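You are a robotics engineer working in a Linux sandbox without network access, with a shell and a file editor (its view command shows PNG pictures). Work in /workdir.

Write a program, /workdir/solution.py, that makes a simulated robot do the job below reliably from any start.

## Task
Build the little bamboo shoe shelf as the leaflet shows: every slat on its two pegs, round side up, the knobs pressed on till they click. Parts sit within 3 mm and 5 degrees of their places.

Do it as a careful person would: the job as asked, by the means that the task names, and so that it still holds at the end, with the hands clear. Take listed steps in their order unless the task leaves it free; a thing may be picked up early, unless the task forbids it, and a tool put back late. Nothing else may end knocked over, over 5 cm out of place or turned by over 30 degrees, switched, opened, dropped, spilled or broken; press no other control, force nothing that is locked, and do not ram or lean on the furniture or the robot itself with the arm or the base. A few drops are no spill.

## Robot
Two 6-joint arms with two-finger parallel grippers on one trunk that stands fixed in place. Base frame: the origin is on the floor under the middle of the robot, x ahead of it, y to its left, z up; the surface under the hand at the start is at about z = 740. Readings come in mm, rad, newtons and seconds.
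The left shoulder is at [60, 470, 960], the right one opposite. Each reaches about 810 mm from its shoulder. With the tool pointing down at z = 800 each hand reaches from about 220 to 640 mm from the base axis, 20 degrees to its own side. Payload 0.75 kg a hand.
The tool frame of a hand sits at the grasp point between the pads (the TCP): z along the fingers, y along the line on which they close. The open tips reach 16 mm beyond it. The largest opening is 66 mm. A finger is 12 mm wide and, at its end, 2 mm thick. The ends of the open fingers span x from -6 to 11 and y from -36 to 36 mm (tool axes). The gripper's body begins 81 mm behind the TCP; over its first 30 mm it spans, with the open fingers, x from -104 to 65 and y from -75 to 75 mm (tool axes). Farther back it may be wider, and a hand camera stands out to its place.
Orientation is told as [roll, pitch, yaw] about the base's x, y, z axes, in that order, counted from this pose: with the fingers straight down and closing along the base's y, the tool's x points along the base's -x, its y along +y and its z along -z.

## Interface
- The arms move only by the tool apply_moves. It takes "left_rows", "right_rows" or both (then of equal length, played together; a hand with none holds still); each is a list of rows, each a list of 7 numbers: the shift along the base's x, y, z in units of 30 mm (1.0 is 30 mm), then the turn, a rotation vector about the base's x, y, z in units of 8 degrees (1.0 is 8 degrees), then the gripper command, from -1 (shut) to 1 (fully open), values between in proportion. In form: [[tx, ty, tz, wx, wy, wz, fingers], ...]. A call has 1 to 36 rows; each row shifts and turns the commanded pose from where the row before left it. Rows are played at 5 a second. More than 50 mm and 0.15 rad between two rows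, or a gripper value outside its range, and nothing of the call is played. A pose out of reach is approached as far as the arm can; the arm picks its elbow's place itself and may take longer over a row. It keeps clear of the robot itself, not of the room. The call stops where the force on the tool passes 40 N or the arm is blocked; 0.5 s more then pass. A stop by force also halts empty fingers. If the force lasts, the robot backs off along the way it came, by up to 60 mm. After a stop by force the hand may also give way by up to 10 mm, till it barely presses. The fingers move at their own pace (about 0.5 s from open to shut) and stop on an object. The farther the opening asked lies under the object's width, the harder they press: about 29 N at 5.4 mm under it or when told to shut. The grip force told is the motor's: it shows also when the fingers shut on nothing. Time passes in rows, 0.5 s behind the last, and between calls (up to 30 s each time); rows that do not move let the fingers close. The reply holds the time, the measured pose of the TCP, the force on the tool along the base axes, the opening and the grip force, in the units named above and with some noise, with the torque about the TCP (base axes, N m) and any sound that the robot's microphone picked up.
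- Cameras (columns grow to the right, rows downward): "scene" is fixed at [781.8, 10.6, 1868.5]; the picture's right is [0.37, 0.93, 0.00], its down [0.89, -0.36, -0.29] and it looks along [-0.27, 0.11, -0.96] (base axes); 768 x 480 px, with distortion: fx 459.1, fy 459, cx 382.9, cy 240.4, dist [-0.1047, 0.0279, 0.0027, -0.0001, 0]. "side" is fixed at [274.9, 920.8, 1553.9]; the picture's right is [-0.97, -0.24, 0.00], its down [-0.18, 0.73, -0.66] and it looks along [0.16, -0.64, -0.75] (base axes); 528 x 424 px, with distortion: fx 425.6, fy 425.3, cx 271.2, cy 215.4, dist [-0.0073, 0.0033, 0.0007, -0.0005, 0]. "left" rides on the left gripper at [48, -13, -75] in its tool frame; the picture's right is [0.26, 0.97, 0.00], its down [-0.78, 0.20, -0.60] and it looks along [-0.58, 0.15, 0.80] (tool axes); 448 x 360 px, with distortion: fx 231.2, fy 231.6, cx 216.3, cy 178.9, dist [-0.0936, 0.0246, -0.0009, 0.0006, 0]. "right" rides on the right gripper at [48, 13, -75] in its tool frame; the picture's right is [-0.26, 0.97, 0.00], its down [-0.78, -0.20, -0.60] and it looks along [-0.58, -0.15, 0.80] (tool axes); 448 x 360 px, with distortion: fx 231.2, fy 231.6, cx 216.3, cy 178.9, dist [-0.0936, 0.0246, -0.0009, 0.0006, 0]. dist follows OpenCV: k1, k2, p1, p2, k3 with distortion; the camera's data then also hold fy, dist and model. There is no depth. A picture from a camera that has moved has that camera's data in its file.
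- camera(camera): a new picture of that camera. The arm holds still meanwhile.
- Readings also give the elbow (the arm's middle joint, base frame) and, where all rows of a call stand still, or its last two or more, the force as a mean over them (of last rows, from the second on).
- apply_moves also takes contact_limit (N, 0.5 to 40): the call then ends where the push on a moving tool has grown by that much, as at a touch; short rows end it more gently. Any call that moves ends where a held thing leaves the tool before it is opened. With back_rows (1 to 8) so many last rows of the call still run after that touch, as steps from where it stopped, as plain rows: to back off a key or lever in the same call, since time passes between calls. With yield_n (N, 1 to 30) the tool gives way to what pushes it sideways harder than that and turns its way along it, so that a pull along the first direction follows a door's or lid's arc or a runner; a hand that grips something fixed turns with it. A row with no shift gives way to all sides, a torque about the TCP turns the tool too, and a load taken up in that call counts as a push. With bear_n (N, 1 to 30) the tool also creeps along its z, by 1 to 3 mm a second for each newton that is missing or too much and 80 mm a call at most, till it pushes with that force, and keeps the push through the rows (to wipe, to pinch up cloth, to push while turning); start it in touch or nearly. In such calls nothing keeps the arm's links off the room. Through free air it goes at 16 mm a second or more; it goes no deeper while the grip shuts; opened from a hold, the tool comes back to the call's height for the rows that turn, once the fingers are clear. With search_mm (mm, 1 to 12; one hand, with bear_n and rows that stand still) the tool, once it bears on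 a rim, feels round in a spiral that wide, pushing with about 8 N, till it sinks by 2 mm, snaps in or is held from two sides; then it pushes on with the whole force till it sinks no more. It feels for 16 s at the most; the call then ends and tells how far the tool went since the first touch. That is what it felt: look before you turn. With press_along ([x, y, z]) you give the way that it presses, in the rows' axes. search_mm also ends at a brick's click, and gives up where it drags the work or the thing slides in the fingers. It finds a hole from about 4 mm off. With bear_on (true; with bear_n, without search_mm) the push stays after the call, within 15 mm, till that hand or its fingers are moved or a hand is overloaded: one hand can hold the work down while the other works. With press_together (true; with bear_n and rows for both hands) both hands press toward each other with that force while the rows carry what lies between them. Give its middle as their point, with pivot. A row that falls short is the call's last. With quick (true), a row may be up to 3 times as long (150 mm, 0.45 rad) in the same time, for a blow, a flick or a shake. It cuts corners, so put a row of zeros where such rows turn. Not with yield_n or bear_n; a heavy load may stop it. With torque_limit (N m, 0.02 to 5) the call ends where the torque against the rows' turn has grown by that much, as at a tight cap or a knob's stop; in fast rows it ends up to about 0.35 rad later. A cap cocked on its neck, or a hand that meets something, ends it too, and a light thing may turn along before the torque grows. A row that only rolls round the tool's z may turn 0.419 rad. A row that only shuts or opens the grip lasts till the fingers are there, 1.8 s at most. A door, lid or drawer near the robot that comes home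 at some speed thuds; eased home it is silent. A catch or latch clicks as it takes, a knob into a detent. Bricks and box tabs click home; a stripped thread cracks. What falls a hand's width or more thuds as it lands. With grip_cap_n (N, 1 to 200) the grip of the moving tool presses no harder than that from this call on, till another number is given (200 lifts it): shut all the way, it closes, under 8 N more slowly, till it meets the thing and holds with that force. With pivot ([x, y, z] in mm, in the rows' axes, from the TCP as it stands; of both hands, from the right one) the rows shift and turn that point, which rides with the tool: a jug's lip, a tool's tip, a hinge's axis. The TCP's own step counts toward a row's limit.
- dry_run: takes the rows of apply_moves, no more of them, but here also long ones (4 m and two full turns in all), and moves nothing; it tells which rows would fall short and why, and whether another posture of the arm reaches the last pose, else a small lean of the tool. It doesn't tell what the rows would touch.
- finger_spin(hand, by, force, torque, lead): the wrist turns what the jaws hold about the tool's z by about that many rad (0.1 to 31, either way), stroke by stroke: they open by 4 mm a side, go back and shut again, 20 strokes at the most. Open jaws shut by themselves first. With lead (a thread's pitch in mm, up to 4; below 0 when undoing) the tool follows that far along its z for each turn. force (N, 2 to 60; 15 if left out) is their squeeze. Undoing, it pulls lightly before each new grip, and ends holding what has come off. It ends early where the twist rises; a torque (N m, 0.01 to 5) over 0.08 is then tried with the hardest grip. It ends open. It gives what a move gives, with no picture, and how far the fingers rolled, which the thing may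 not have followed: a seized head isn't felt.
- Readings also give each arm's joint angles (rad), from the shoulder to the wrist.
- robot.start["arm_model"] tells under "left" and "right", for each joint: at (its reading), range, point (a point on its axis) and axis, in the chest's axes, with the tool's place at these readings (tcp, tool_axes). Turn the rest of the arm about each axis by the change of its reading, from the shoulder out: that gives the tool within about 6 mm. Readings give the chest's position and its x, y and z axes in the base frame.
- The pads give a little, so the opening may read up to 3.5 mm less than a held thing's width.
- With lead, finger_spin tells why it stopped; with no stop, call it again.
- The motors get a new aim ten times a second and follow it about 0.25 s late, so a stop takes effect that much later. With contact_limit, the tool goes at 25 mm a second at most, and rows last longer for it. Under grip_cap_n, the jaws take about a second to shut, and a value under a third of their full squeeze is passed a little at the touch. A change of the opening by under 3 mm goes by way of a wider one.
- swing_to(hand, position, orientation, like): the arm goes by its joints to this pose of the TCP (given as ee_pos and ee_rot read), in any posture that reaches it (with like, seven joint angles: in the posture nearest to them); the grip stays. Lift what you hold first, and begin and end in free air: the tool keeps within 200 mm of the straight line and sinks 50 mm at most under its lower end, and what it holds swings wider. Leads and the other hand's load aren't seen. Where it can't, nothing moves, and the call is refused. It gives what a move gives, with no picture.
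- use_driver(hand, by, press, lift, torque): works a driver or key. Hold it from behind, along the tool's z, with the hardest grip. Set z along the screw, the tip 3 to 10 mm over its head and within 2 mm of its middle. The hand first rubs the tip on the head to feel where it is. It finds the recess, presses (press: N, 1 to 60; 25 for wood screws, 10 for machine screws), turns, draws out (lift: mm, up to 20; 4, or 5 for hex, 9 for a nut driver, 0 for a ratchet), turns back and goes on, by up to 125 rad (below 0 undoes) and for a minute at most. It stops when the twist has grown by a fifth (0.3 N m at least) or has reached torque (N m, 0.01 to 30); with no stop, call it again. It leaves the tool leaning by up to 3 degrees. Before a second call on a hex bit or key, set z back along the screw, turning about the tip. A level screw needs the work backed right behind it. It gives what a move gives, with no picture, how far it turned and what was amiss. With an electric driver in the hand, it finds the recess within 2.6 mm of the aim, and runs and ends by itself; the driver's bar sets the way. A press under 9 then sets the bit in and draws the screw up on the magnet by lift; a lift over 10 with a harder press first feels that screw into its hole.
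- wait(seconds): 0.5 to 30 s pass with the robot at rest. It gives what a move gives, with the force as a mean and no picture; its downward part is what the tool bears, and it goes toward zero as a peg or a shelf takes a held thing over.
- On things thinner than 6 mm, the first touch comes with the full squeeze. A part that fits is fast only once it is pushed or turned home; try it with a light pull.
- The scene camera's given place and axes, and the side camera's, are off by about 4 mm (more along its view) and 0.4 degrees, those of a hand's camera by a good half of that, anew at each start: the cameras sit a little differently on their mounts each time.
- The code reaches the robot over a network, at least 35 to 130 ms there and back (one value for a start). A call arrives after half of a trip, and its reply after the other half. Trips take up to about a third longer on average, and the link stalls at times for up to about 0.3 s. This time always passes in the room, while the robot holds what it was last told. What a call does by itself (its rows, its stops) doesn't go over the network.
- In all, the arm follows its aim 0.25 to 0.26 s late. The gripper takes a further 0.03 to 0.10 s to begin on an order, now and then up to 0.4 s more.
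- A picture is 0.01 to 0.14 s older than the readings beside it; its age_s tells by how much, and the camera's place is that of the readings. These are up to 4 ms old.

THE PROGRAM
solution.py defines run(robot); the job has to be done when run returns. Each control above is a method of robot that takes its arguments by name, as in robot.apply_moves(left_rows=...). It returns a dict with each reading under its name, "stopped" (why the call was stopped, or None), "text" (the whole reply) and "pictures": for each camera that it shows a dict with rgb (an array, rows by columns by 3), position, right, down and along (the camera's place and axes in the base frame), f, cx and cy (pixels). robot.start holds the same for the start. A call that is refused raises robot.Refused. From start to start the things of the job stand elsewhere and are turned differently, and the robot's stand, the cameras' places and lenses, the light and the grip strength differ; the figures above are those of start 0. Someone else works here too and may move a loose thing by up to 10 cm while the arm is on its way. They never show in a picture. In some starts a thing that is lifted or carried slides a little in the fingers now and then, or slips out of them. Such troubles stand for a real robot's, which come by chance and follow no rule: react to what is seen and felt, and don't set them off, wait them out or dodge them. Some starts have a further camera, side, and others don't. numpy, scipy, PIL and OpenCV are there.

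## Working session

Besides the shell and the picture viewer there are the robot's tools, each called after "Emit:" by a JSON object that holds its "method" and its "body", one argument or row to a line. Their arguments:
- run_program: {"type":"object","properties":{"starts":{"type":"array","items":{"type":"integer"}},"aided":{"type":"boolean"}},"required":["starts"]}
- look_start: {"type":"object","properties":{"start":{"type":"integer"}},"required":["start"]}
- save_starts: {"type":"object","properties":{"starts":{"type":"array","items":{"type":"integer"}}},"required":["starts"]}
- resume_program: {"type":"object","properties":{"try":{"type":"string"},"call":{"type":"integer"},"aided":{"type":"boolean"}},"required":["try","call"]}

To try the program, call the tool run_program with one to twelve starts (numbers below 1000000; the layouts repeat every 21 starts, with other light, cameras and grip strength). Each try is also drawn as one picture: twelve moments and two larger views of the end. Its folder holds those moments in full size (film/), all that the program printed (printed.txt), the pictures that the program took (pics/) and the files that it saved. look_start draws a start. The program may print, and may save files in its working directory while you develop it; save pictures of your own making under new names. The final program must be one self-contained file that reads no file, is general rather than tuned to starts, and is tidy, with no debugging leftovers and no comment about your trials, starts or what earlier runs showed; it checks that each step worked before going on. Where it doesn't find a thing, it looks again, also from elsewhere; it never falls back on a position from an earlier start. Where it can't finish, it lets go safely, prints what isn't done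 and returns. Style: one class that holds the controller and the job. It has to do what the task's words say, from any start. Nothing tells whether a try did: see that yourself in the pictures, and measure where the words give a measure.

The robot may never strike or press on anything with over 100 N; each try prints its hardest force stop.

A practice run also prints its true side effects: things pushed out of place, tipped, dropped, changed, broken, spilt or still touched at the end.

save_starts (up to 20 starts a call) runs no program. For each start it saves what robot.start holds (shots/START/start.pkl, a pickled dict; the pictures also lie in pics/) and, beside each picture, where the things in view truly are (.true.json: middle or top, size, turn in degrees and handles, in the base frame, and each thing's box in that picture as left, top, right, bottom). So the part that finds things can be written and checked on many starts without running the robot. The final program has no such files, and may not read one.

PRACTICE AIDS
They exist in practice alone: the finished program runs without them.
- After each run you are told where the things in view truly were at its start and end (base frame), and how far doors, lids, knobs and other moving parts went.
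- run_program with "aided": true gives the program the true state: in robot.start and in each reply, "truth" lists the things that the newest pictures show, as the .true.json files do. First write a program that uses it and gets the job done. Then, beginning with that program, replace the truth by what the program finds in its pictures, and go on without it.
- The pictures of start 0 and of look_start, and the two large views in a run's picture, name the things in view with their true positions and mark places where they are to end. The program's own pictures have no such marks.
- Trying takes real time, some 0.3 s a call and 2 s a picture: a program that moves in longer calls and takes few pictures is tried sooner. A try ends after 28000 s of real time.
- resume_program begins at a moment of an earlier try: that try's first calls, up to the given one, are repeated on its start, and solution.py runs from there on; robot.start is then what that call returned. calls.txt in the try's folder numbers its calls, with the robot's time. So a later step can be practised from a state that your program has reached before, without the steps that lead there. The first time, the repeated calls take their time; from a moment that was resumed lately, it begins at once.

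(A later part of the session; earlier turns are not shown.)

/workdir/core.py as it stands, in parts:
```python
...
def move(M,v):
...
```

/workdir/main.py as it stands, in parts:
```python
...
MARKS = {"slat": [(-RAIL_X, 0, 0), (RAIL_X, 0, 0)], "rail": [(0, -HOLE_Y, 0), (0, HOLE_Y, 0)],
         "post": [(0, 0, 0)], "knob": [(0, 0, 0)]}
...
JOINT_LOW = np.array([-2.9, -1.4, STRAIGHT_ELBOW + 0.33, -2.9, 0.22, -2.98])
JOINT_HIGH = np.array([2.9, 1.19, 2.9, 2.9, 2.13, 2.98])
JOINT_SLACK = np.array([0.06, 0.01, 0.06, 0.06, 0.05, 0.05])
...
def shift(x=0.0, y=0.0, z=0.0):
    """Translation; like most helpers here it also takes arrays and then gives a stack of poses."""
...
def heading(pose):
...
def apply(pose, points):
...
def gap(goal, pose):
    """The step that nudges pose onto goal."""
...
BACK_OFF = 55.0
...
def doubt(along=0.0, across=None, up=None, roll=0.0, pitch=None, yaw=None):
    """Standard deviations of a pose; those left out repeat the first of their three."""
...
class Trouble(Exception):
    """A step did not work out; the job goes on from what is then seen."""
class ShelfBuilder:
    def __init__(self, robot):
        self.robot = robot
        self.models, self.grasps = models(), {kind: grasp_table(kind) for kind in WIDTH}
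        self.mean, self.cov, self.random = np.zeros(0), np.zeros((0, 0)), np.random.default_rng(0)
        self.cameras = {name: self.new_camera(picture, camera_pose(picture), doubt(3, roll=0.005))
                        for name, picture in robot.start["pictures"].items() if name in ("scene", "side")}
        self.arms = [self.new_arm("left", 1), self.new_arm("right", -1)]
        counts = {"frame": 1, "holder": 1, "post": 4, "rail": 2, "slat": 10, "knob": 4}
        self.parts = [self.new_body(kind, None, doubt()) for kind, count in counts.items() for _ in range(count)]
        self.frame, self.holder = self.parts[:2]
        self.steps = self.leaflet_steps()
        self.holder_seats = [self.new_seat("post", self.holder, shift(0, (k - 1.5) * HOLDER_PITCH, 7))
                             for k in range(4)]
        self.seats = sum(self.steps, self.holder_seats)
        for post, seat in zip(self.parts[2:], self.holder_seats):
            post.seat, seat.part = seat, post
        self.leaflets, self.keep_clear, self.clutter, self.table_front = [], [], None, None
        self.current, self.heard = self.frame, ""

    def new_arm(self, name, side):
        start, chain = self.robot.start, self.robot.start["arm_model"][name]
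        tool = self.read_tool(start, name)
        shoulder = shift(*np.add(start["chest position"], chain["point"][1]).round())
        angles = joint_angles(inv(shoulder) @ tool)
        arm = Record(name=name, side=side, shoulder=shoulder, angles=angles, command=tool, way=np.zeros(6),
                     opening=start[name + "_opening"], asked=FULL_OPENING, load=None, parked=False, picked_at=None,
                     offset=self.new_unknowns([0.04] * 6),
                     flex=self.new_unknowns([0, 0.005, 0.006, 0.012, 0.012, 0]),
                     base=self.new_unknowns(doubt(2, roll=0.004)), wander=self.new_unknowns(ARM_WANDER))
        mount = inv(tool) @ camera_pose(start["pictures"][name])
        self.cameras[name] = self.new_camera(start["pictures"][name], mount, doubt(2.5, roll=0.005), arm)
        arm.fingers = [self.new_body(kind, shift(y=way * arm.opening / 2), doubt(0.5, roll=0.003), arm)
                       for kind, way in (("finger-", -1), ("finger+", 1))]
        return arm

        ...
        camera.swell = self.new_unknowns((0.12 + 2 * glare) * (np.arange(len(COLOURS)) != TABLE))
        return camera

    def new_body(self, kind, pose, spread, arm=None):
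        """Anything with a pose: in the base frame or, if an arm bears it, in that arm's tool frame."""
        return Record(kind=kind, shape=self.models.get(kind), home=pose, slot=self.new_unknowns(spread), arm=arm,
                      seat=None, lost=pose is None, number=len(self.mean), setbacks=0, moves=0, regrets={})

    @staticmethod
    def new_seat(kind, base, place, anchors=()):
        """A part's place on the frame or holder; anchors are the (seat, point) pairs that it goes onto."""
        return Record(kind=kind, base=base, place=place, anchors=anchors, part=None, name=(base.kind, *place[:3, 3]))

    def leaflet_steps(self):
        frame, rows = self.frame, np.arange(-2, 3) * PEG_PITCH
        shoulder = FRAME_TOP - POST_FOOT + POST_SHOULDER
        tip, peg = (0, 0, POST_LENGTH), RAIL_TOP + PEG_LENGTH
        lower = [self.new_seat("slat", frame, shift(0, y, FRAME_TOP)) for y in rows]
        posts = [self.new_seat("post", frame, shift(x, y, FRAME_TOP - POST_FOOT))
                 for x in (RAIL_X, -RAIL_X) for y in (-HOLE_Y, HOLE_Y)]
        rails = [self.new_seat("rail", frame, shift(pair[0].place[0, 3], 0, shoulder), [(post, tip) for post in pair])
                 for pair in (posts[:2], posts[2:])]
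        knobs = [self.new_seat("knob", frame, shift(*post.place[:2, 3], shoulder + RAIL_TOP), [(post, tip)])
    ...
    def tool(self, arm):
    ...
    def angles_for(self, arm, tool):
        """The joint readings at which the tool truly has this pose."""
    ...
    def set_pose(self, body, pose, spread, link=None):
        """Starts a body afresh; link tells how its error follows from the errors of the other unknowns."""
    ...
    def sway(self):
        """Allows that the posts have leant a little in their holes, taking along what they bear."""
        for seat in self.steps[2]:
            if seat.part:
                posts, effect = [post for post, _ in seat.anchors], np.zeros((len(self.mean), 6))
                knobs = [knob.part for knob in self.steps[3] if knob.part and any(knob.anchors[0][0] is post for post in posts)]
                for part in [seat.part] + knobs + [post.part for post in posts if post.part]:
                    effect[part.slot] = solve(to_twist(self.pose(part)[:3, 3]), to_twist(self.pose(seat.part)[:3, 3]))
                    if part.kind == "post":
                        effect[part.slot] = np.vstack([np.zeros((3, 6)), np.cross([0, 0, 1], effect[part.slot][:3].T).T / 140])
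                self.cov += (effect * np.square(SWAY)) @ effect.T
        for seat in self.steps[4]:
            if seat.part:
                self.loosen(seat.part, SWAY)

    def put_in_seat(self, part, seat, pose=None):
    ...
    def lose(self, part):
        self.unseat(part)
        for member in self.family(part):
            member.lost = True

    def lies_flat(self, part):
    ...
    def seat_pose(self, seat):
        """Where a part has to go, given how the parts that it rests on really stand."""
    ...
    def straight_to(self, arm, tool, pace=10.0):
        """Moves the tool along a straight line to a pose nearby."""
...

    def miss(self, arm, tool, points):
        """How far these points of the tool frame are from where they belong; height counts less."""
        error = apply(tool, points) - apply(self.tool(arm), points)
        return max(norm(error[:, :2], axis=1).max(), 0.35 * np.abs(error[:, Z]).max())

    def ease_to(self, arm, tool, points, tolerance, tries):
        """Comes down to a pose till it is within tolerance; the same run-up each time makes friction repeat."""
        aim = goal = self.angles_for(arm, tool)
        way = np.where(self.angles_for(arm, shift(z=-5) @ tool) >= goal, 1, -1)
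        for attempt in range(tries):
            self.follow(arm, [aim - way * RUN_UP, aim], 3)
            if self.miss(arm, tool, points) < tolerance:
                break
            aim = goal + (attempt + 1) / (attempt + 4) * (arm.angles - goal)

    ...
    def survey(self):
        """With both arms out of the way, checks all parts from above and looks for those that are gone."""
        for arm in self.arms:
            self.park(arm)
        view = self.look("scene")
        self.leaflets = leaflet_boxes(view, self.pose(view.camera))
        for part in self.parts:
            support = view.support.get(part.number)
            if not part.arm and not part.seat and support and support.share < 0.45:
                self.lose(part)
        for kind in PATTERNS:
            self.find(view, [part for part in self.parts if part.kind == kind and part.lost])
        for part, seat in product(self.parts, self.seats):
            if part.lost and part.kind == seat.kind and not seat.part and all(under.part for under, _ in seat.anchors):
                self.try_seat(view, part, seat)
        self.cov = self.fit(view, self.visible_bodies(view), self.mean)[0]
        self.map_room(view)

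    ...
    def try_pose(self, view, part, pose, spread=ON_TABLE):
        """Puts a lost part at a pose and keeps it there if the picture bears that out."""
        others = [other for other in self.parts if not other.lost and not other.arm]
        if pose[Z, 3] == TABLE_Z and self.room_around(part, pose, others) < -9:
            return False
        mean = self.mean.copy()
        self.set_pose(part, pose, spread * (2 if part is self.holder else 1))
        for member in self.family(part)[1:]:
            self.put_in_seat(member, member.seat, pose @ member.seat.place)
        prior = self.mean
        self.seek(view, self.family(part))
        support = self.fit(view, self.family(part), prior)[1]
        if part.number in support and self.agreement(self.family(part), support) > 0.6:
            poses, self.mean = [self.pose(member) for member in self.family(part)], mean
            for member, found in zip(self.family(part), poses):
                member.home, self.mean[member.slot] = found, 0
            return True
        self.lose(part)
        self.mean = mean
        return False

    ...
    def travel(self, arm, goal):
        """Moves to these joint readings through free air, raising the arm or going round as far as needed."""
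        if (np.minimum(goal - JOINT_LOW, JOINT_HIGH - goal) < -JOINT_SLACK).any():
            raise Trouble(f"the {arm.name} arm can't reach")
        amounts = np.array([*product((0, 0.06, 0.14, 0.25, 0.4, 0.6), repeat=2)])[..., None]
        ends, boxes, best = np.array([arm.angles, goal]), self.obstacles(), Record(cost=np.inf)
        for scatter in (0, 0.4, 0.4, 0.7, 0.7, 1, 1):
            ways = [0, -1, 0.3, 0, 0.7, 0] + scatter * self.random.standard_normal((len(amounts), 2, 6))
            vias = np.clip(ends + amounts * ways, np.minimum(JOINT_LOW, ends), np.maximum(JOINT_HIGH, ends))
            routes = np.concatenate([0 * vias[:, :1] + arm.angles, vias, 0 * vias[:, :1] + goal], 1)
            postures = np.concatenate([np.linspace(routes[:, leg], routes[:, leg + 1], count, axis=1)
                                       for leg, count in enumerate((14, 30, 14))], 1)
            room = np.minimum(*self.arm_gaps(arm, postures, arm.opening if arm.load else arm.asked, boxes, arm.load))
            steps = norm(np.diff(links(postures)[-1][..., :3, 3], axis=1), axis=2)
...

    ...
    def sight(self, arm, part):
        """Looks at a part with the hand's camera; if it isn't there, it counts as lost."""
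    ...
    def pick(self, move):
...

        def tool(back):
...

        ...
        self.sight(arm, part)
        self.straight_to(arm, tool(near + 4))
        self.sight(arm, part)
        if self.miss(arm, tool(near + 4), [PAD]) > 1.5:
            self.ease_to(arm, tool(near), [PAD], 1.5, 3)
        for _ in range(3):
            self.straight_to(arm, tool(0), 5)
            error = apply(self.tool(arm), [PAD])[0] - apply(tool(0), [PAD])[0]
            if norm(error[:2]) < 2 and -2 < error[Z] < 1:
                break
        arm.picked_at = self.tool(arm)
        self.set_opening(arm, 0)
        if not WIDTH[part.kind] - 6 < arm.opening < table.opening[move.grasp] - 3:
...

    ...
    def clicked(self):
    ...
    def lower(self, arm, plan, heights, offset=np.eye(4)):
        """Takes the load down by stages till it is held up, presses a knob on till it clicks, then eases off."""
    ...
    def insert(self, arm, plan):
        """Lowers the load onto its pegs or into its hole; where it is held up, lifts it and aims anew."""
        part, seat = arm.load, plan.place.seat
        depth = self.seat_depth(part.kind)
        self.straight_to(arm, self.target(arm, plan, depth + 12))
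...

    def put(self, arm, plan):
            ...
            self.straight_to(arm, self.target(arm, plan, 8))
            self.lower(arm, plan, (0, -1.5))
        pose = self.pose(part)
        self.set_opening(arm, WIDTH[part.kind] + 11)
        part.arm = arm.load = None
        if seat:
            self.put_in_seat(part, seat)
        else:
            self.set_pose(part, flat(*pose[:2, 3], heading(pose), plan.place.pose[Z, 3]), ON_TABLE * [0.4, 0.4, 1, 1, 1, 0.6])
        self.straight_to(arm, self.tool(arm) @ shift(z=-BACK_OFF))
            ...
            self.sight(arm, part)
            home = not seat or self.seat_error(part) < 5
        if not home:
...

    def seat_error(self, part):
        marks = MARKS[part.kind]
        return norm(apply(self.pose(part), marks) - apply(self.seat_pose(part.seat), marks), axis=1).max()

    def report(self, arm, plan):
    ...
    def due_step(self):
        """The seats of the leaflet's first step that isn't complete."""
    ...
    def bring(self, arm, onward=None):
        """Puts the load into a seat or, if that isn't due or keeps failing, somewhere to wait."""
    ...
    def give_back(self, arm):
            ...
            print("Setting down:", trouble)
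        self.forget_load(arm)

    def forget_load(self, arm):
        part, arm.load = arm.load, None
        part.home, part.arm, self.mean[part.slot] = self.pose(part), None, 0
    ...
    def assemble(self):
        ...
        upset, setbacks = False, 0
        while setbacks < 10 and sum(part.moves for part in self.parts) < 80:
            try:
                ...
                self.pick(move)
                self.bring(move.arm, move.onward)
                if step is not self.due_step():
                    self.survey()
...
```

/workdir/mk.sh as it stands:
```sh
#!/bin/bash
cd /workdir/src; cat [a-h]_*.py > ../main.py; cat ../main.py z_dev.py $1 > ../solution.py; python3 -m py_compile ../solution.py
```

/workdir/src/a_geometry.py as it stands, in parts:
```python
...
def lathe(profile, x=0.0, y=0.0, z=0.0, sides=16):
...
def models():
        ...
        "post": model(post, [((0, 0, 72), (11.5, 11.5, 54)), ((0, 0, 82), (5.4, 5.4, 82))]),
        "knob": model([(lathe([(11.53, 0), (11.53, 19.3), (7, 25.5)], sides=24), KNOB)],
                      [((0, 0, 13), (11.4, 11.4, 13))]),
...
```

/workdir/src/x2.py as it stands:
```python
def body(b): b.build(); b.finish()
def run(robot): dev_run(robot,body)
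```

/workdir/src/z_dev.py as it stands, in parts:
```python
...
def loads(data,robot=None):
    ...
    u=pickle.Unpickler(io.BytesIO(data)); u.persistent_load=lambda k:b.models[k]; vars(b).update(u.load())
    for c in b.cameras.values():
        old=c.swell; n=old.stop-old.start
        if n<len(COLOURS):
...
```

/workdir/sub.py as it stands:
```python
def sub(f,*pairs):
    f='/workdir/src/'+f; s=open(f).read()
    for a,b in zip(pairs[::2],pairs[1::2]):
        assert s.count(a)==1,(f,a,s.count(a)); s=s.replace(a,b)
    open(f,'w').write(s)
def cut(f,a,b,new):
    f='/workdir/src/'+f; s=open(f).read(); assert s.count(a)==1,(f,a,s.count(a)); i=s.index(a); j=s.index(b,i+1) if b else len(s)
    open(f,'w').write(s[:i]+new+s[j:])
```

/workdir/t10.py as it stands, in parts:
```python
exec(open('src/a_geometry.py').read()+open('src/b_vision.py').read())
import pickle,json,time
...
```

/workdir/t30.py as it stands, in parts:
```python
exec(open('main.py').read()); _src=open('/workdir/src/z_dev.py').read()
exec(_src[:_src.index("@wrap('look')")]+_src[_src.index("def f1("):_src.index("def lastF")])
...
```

```bash
cd /workdir && export OMP_NUM_THREADS=1 && cat > e.py <<'EOF'
from sub import *
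sub('a_geometry.py','lathe([(11.53, 0), (11.53, 19.3), (7, 25.5)], sides=24)','lathe([(11.73, 0), (11.73, 19.5), (7.05, 26)], sides=24)')
EOF
python3 e.py && ./mk.sh x2.py && (python3 t66.py 017_start21 017_start23 017_start26 > o1.txt & python3 t66.py 017_start27 017_start29 017_start30 > o2.txt; wait; cat o1.txt o2.txt)
```

```text
21 c477 0 4 slid [0.9 0.4 -0.4][-0.3 1.1 0.1] pre [0.1 -0.1 16.7] click [-1.1 -1.2 -1.1] [-0.8 -0.8 -1.3]
21 c497 -12 7 slid [0.0 -0.0 -0.6][-0.6 -1.7 -0.6] pre [-2.0 -0.4 18.1] click [-3.4 1.3 -1.7] [-3.8 1.2 -1.6]
21 c530 -24 7 slid [-0.4 0.3 -0.4][-0.6 0.6 -0.4] pre [0.6 -0.1 16.7] click [-0.6 1.1 -0.6] [-0.7 1.6 -0.7]
21 c563 -42 4 slid [0.3 -0.0 0.1][-0.3 2.9 -0.1] pre [-1.1 -0.2 18.0] click [-3.6 -1.3 1.2] [-4.3 -0.8 1.4]
23 c614 0 4 slid [-0.1 0.0 0.2][-0.2 0.5 0.0] pre [0.2 -0.6 17.0] click [-0.5 0.8 0.4] [0.5 0.7 0.4]
23 c635 -12 4 slid [0.1 0.1 -0.5][-0.6 -1.7 -0.1] pre [1.0 -1.0 15.3] click [0.0 -0.1 0.3] [-0.2 0.3 0.4]
23 c661 -12 5 slid [0.4 0.0 -1.0][0.5 -0.3 0.4] pre [-3.5 1.2 19.2] click [-3.1 1.2 -0.4] [-3.0 0.9 -0.4]
23 c688 48 7 slid [0.9 -0.1 2.8][-0.5 3.5 1.2] pre [-0.9 0.7 21.4] click [-0.7 -0.3 -2.0] [-0.4 -0.4 -2.0]
26 c545 0 4 slid [-0.0 -0.1 -0.5][0.6 0.4 -0.1] pre [0.5 -0.2 18.3] click [-0.7 0.8 0.8] [-0.7 0.8 0.8]
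26 c567 0 4 slid [1.3 0.0 -0.3][0.1 0.0 -0.0] pre [-0.7 -0.5 16.9] click [-1.0 0.5 0.8] [-1.1 0.5 0.8]
26 c591 0 4 slid [0.2 0.0 -0.0][0.5 0.2 -0.1] pre [-0.5 -0.0 20.7] click [-0.2 -0.6 0.1] [-0.0 -0.4 0.0]
26 c614 -24 4 slid [0.4 -0.0 -0.9][0.2 0.1 0.0] pre [-0.6 0.1 19.6] click [-0.5 0.2 0.9] [-1.1 0.4 0.7]
27 c582 -12 5 slid [1.5 -0.1 -0.3][-0.0 0.1 -0.1] pre [-3.7 1.0 17.8] click [-6.1 0.0 0.1] [-6.5 -0.1 0.2]
27 c611 -24 4 slid [1.0 0.1 -0.5][0.0 0.2 0.1] pre [-0.0 -0.7 17.7] click [-2.2 0.2 1.2] [-2.6 -0.3 1.4]
27 c637 32 4 slid [-1.3 -0.0 0.5][0.7 -1.0 -0.8] pre [0.2 0.0 19.2] click [1.7 0.2 -0.2] [2.1 0.3 -0.2]
27 c664 -12 4 slid [-0.1 -0.1 0.2][-0.2 -0.7 -0.1] pre [-1.9 -0.3 17.8] click [-3.0 -0.1 0.6] [-3.5 -0.5 0.6]
29 c602 32 4 slid [-0.9 -0.1 -0.0][0.8 -0.8 -0.5] pre [-2.2 0.3 24.7] click [0.7 -1.0 -0.4] [1.2 -1.1 -0.1]
29 c641 -12 4 slid [1.3 0.0 -0.2][-0.0 -0.7 0.1] pre [-1.1 -0.7 18.0] click [-2.0 -0.4 0.5] [-2.0 -0.5 0.3]
29 c661 56 4 slid [-0.0 0.3 1.0][-0.1 -0.1 0.2] pre [-0.3 0.6 20.9] click [1.7 -0.1 0.3] [1.4 -0.2 0.4]
30 c545 -24 4 slid [0.8 0.2 -0.1][0.4 -0.2 0.2] pre [3.4 -0.1 18.0] click [2.9 -0.2 0.9] [2.6 -0.6 0.4]
30 c567 0 4 slid [-0.5 0.0 -0.3][0.4 -0.6 0.1] pre [0.1 -0.6 17.7] click [-1.9 -0.3 1.1] [-2.0 -0.6 1.0]
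30 c592 -12 4 slid [1.4 0.2 -0.7][-0.6 1.8 -0.4] pre [-3.4 0.4 19.0] click [-3.8 -0.3 0.6] [-3.5 -0.3 0.6]
30 c613 -36 5 slid [0.7 0.1 -0.5][0.3 -0.1 -0.0] pre [-0.5 0.7 24.3] click [-1.2 1.3 1.5] [-2.1 0.3 0.3]
```

```bash
cd /workdir && grep -n "c57[0-9]\|c58[0-9]\|c59[0-9]\| 58[0-9] " runs/017_start29/dev.txt | cut -c1-260 | head -50; python3 - <<'EOF'
import pickle,numpy as np
np.set_printoptions(suppress=True,precision=2,linewidth=200)
log=pickle.load(open('/workdir/runs/017_start29/calls.pkl','rb'))
for i in range(578,588):
    k,kw,r=log[i]
    if k=='apply_moves':
        rows=np.array(kw.get('right_rows',kw.get('left_rows'))); print(i+1,len(rows),rows[:,:3].sum(0)*30,rows[:,3:6].sum(0)*8,r['right_ee_pos'],np.array(r['right_ee_rot'])*57.3,r['right_ft_force'],r['stopped'],r.get('heard'))
print(log[582][2]['text'])
EOF
```

```text
717:    to c570 [3.9 0.6 4.5][0.1 -0.9 -0.1] left [-3.5 -0.7 -2.3][0.1 0.3 0.2] F[8 4 -6]
718:   opening 0 c571 -> 22.8 33.2
719:    to c572 [0.0 0.0 38.0][0.0 0.0 0.0] left [3.5 1.3 5.6][0.3 -1.2 -0.2] F[-2 -0 -6]
720:  look#186 c573 right agree 0.97 n8 knob41:0.78/0.70/49 1.8s
722:PUT c573 knob41 frame[68 -145 166] cost 0.0
723:   travel right c573-574 q[0.76 0.60 1.03 -0.10 1.16 -2.71] left [-2.8 -3.0 -0.7][-1.0 -1.3 -0.4]
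724:  look#187 c575 right agree 0.92 n16 frame23:0.97/0.79/117 knob41:0.66/0.53/50 2.0s
726:    to c576 [-2.5 -3.1 -16.7][-4.0 5.4 -0.1] left [-0.5 2.0 -0.0][0.2 -0.0 0.4] F[-16 -15 -5]
727:  look#188 c577 right agree 0.90 n15 frame23:0.97/0.78/127 knob41:0.63/0.47/49 1.8s
729:    ease c577-581 [12.8 7.4 5.4]>[43.0 38.1 31.6][44.0 36.9 16.8][43.4 36.8 17.1][43.5 37.4 11.5][-0.2 0.5 -0.1]
730:  look#189 c582 right agree 0.92 n14 frame23:0.98/0.84/107 knob41:0.71/0.62/48 2.2s
732:  !! 583 {'stopped': 'stopped in row 13 (right hand): the force on the tool passed its limit at 40 N (the readings are from after the stop); the commanded pose is now the measured one', 'stops so far': '1, the hardest at 40 N', 'stopped in row 13 (right ha
733:TROUBLE 583 the right arm stopped: stopped in row 13 (right hand): the force on the tool passed its limit at 40 N (the readings are from after the stop); the commanded pose is now the measured one
734:  !! 584 {'stopped': 'stopped in row 2 (right hand): the force on the tool passed its limit at 40 N (the readings are from after the stop); the commanded pose is now the measured one', 'stops so far': '2, the hardest at 40 N', 'stopped in row 2 (right hand
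735:TROUBLE 584 the right arm stopped: stopped in row 2 (right hand): the force on the tool passed its limit at 40 N (the readings are from after the stop); the commanded pose is now the measured one
736:  !! 585 {'stopped': 'stopped in row 9 (right hand): the force on the tool passed its limit at 40 N (the readings are from after the stop); the commanded pose is now the measured one', 'stops so far': '3, the hardest at 40 N', 'stopped in row 9 (right hand
737:TROUBLE 585 the right arm stopped: stopped in row 9 (right hand): the force on the tool passed its limit at 40 N (the readings are from after the stop); the commanded pose is now the measured one
738:  !! 586 {'stops so far': '3, the hardest at 40 N'}
739:    to c586 [0.0 0.0 38.0][0.0 0.0 0.0] left [33.9 28.6 82.7][11.1 -12.7 0.2] F[18 14 -1]
740:  !! 587 {'stops so far': '3, the hardest at 40 N'}
741:  !! 588 {'stops so far': '3, the hardest at 40 N'}
742:   travel right c586-588 q[-1.35 -0.30 1.75 0.00 1.69 0.00] left [0.5 -9.9 -21.3][-1.7 -1.7 -0.0]
743:  look#190 c589 scene agree 0.98 n17  0.5s
744:SURVEY 589 [('knob41', '[113 -731 1103 144]')]
745:PUT c589 knob41 frame[68 -145 166] cost 0.2
748:   travel right c589-591 q[0.74 0.67 0.89 -0.05 1.31 -2.75] left [-0.3 0.2 17.9][1.6 -1.6 -0.1]
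749:  look#191 c592 right agree 0.89 n15 frame23:0.93/0.76/125 knob41:0.59/0.47/49 1.6s
752:    to c593 [-0.0 -0.0 2.6][1.9 0.0 -0.6] left [-0.9 -1.1 0.1][-0.1 0.0 0.2] F[18 17 2]
753:  look#192 c594 right agree 0.92 n16 frame23:0.98/0.79/148 knob41:0.66/0.55/47 1.5s
757:    ease c594-596 [-0.7 -0.9 -8.8]>[1.2 0.2 0.1][0.1 0.3 -0.7][-0.4 -0.2 -0.2]
758:  look#193 c597 right agree 0.89 n15 frame23:0.96/0.71/135 knob41:0.62/0.51/50 3.8s
761:    to c598 [0.5 -0.0 -9.7][0.0 0.1 0.3] left [0.2 0.7 -0.7][0.2 0.1 -0.1] F[-4 -3 1]
763:    to c599 [0.2 0.7 -12.7][0.2 0.1 -0.1] left [-1.5 0.3 -4.0][-0.2 0.2 0.1] F[4 5 9]
579 14 [-0.74  0.29 10.09] [ 0.54 -0.72 -0.05] [467.2, -112.3, 946.5] [  -2.06  -11.4  -157.23] [-6.0, -5.5, -2.4] None None
580 11 [ 0.43 -0.1  -0.54] [0.14 0.16 0.14] [468.0, -112.3, 946.3] [  -2.52  -11.52 -157.  ] [1.4, 0.0, -0.2] None None
581 13 [-0.01 -0.06 -0.34] [-0.06  0.    0.05] [467.7, -112.8, 951.8] [  -2.52  -11.   -156.77] [-3.2, -4.4, 1.0] None None
583 36 [32.39 33.69 -5.94] [  9.98 -24.4   -4.86] [483.4, -96.3, 966.0] [  -2.12   -2.06 -159.64] [9.1, 7.0, 4.5] stopped in row 13 (right hand): the force on the tool passed its limit at 40 N (the readings are from after the stop); the commanded pose is now the measured one None
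584 15 [-35.38 -30.78 -50.55] [-11.55  13.43   0.35] [479.8, -98.7, 957.0] [  -1.49   -4.18 -159.52] [16.0, 13.9, 7.7] stopped in row 2 (right hand): the force on the tool passed its limit at 40 N (the readings are from after the stop); the commanded pose is now the measured one None
585 14 [-35.14 -30.64 -37.31] [-10.76  12.5    0.36] [460.9, -116.3, 937.8] [   2.18  -13.12 -159.92] [28.7, 24.0, 12.8] stopped in row 9 (right hand): the force on the tool passed its limit at 40 N (the readings are from after the stop); the commanded pose is now the measured one None
586 13 [-35.33 -30.98 -38.22] [-11.54  13.45   0.36] [427.8, -144.1, 895.1] [   8.71  -28.82 -162.04] [17.7, 14.5, -0.6] None None
587 36 [-228.84 -584.76  212.06] [ -36.81  -23.98 -236.65] [202.2, -731.8, 1120.0] [  0.23   5.79 -41.31] [6.6, -10.3, 7.5] None None
588 6 [-82.99  12.52  -0.95] [ -3.79  -1.03 -35.51] [117.6, -720.1, 1122.1] [ -1.32   2.01 -77.01] [3.4, -9.2, 8.3] None None
time_s: 1471.8
left_ee_pos: [115.5, 725.9, 1116.7]
left_ee_rot: [-0.021, 0.047, 1.367]
left_ft_force: [0.5, -1.6, -2.5]
left_torque: [0.1, -0.07, 0.0]
left_opening: 37.2
left_finger_force: 0.1
left_joint angles: [-1.374, -0.276, 0.0, 1.674, 0.021, 1.791, -0.003]
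left_elbow: [54.9, 448.0, 1263.8]
right_ee_pos: [483.4, -96.3, 966.0]
right_ee_rot: [-0.037, -0.036, -2.786]
right_ft_force: [9.1, 7.0, 4.5]
right_torque: [0.09, -0.23, -0.04]
right_opening: 22.8
right_finger_force: 33.3
right_joint angles: [0.707, 1.082, 0.0, 0.087, 0.051, 1.993, -2.772]
right_elbow: [281.0, -279.6, 1047.6]
right joints allow a turn about the tool's z of: [5.76, -0.175]
chest position: [-0.1, -0.0, 960.1]
chest axes: [[1.0, 0.0, 0.0], [0.0, 1.0, 0.0], [0.0, 0.0, 1.0]]
stops so far: 1, the hardest at 40 N
stopped in row 13 (right hand): the force on the tool passed its limit at 40 N (the readings are from after the stop); the commanded pose is now the measured one
```

```bash
cd /workdir && export OMP_NUM_THREADS=1 && cat > e.py <<'EOF'
from sub import *
sub('d_motion.py','''        aim = goal = self.angles_for(arm, tool)
''','''        aim = goal = self.within_reach(arm, self.angles_for(arm, tool))
''','''    def miss(self''','''    @staticmethod
    def within_reach(arm, angles):
        if (np.minimum(angles - JOINT_LOW, JOINT_HIGH - angles) < -JOINT_SLACK).any():
            raise Trouble(f"the {arm.name} arm can't reach")
        return angles

    def miss(self''')
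sub('f_plan.py','''        if (np.minimum(goal - JOINT_LOW, JOINT_HIGH - goal) < -JOINT_SLACK).any():
            raise Trouble(f"the {arm.name} arm can't reach")
''','','ends, boxes, best = np.array([arm.angles, goal]),','ends, boxes, best = np.array([arm.angles, self.within_reach(arm, goal)]),')
sub('c_state.py','self.current, self.heard = self.frame, ""','self.current, self.heard, self.phantoms = self.frame, "", []',
 'load=None, parked=False, picked_at=None,','load=None, parked=False, picked_at=None, aim=None,')
sub('e_survey.py','''            if part.kind == "post":
                self.put_in_seat(part, seat)''','''            if seat.base is self.holder:
                self.put_in_seat(part, seat)''',
'''        mean = self.mean.copy()
        self.set_pose(part, pose, spread *''','''        if any(kind == part.kind and norm(gap(pose, phantom) * doubt(1, roll=30)) < 12 for kind, phantom in self.phantoms):
            return False
        mean = self.mean.copy()
        self.set_pose(part, pose, spread *''')
sub('g_job.py','''            self.lose(part)
            raise Trouble(f"a {part.kind} isn't where it was")
''','''            if not part.sighted:
                self.phantoms.append((part.kind, self.pose(part)))
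            self.lose(part)
            raise Trouble(f"a {part.kind} isn't where it was")
        part.sighted = True
''','''        self.straight_to(arm, tool(near + 4))
        self.sight(arm, part)
''','''        self.straight_to(arm, tool(near + 4))
        self.sight(arm, part)
        seat = None if part.seat or part.kind == "knob" else self.seat_under(part)
        if seat:
            self.put_in_seat(part, seat)
            return self.straight_to(arm, self.tool(arm) @ shift(z=near - BACK_OFF))
''','''        arm.picked_at = self.tool(arm)
''','''        arm.picked_at, arm.aim, self.heard = self.tool(arm), None, ""
''','''    def seat_error(self, part):
        marks = MARKS[part.kind]
        return norm(apply(self.pose(part), marks) - apply(self.seat_pose(part.seat), marks), axis=1).max()
''','''    def seat_error(self, part, seat):
        marks, wanted = apply(self.pose(part), MARKS[part.kind]), apply(self.seat_pose(seat), MARKS[part.kind])
        return min(norm(marks[::way] - wanted, axis=1).max() for way in (1, -1))

    def seat_under(self, part):
        """The free seat, if any, in which a stray part turns out to be home."""
        return next((seat for seat in self.due_step()
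                     if seat.kind == part.kind and not seat.part and self.seat_error(part, seat) < 2.5), None)
''','self.seat_error(part) < 5','self.seat_error(part, seat) < 5',
'''            self.lower(arm, plan, (0, -1.5))
        pose = self.pose(part)
''','''            self.lower(arm, plan, (0, -1.5))
        self.release(arm, plan.place)

    def release(self, arm, place):
        part, seat, pose = arm.load, place.seat, self.pose(arm.load)
''','heading(pose), plan.place.pose[Z, 3])','heading(pose), place.pose[Z, 3])',
'''        part, seat = arm.load, plan.place.seat
        self.travel(''','''        part, seat, arm.aim = arm.load, plan.place.seat, plan.place
        self.travel(''',
'''                self.forget_load(arm)
            elif arm.load and arm.load.setbacks % 4''','''                self.forget_load(arm)
            elif arm.load and arm.load.kind == "knob" and arm.aim and self.clicked():
                self.release(arm, arm.aim)
            elif arm.load and arm.load.setbacks % 4''',
'''                self.bring(move.arm, move.onward)
''','''                if move.arm.load:
                    self.bring(move.arm, move.onward)
                    self.phantoms = []
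''','while setbacks < 10 ','while setbacks < 14 ')
sub('c_state.py','seat=None, lost=pose is None,','seat=None, lost=pose is None, sighted=False,','''            member.lost = True
''','''            member.lost, member.sighted = True, False
''')
sub('z_dev.py','''    for c in b.cameras.values():
        old=c.swell''','''    vars(b).setdefault('phantoms',[])
    for p in b.parts: vars(p).setdefault('sighted',False)
    for a in b.arms: vars(a).setdefault('aim',None)
    for c in b.cameras.values():
        old=c.swell''')
EOF
python3 e.py && ./mk.sh x2.py && python3 -m pyflakes main.py; cat t30.py | head -50
```

```text
exec(open('main.py').read()); _src=open('/workdir/src/z_dev.py').read()
exec(_src[:_src.index("@wrap('look')")]+_src[_src.index("def f1("):_src.index("def lastF")])
import json,glob,resource
class Fake:
    class Refused(Exception): pass
    def __init__(s,st,rep=None): s.start=st; s.rep=rep or st
    def camera(s,camera): return s.rep
class Sim(ShelfBuilder):
    def follow(s,arm,w,pace=0): arm.angles=w[-1]; arm.parked=False
    def pick(s,m):
        arm,part,t=m.arm,m.part,s.grasps[m.part.kind]; s.park(s.arms[arm.side>0]); arm.asked=t.opening[m.grasp]
        T=s.pose(part)@m.spin@t.approach[m.grasp]; G=t.held[m.grasp]
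        s.msg=f'{part.kind[0]}{f1(s.pose(part)[:2,3],0)}{arm.name[0].upper()} c{m.cost:.0f} t{np.arccos(-G[2,2])*np.sign(-G[2,0])/DEG:.0f}'+(f' sk{t.skew[m.grasp]/DEG:.0f}' if t.skew[m.grasp] else '')+(f' ln{t.lean[m.grasp]/DEG:.0f}' if t.lean[m.grasp] else '')
        s.travel(arm,s.angles_for(arm,T@shift(z=-BACK_OFF))); arm.angles=s.angles_for(arm,T); s.msg+=f' e{arm.angles[2]:.1f}'; arm.picked_at=T
        s.unseat(part); part.moves+=1; part.arm=arm; arm.load=part; s.set_pose(part,inv(m.spin@G),doubt()); arm.opening=WIDTH[part.kind]; arm.asked=0
        arm.angles=s.angles_for(arm,shift(z=s.lift_height(part.kind))@T)
    def put(s,arm,plan):
        part,seat=arm.load,plan.place.seat
        s.travel(arm,s.angles_for(arm,s.target(arm,plan,s.lift_height(part.kind)+5))); T=s.target(arm,plan,0); q=s.angles_for(arm,T)
        part.arm=arm.load=None; arm.asked=WIDTH[part.kind]+11
        if seat: s.put_in_seat(part,seat)
        else: s.set_pose(part,plan.place.pose,ON_TABLE)
        arm.angles=s.angles_for(arm,T@shift(z=-BACK_OFF)); s.n+=1; s.cost=s.msg+f'>{seat.name[0][0]+f1(seat.name[1:3],0) if seat else "T"+f1([*plan.place.pose[:2,3],heading(plan.place.pose)/DEG],0)} e{q[2]:.1f}'
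        if V or not seat or float(s.msg.split(' c')[1].split()[0])>7 or q[2]<0.8: print('  ',s.n,s.cost,flush=True)
    def survey(s):
        if s.clutter is None: super().survey()
    def note(s,t): print('   TROUBLE',t,getattr(s,'msg','')); dump(s,f'{n}t'); raise KeyError
    def next_move(s,step):
        if s.n>=int(os.environ.get('CAP',34)): print('   CAP'); dump(s,f'{n}t'); raise KeyError
        if step is s.steps[1] and not any(x.part for x in step) and not hasattr(s,"dumped"): s.dumped=1; dump(s,n)
        if not [p for p in s.spare_parts() if p.kind==step[0].kind]:
            p=[p for p in s.parts if p.kind==step[0].kind and p.lost][0]; g=s.goals(p)[0]; s.put_in_seat(p,g.seat); raise Skip
        return super().next_move(step)
class Skip(Exception): pass
def dump(b,n): pickle.dump(dumps(b),open(f"v/sim{n}.pkl","wb"))
V=os.environ.get('V')
for n in map(int,sys.argv[1:]):
    if n<=10: st,rep=pickle.load(open(f'runs/007_start{n}/scene.pkl','rb'))
    else:
        st=pickle.load(open(f'shots/{n}/start.pkl','rb')); pic=pickle.load(open(f'runs/015_start{n}/st/001.pkl','rb'))[1]; pic['rgb']=cv2.imdecode(pic['rgb'],1); rep={'pictures':{'scene':pic}}
    b=Sim(Fake(st,rep)); t=time.time(); b.n=0
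    b.survey()
    for T in json.load(open(f'shots/{n}/pics/000_scene.true.json'))['things']:
        k={'bamboo slat':'slat','top rail':'rail','shelf frame':'frame'}.get(T['name']); c=np.array(T['centre'][:2])
        if k and not any(p.kind==k and not p.lost and norm(b.pose(p)[:2,3]-c)<20 for p in b.parts):
            p=[p for p in b.parts if p.kind==k and p.lost]
            if p: b.set_pose(p[0],flat(*c,(T['yaw']+90)*DEG),ON_TABLE)
    print(n,'frame',f1(b.pose(b.frame)[:2,3],0),'lost',[p.kind for p in b.parts if p.lost],flush=True)
    if b.holder.lost: continue
    side = np.sign(b.pose(b.holder)[Y, 3] - b.pose(b.frame)[Y, 3]); b.steps[1].sort(key=lambda seat: (side * seat.place[Y, 3], -seat.place[X, 3]))
python3.13: No module named pyflakes
```

```bash
cd /workdir && export OMP_NUM_THREADS=1 && time python3 t30.py 3 2>&1 | tail -8
```

```text
3 frame [458 31] lost []
   6 k[526 -187]R c5 t0 e1.1>T[330 10 0] e1.1
   7 r[583 41]L c20 t33 ln6 e0.8>T[458 31 -0] e1.4
   13 r[282 37]L c5 t-24 e1.9>f[68 0] e0.8
   moves 22 time 62 MB 161
real	1m3.646s
user	1m3.142s
sys	0m0.176s
```

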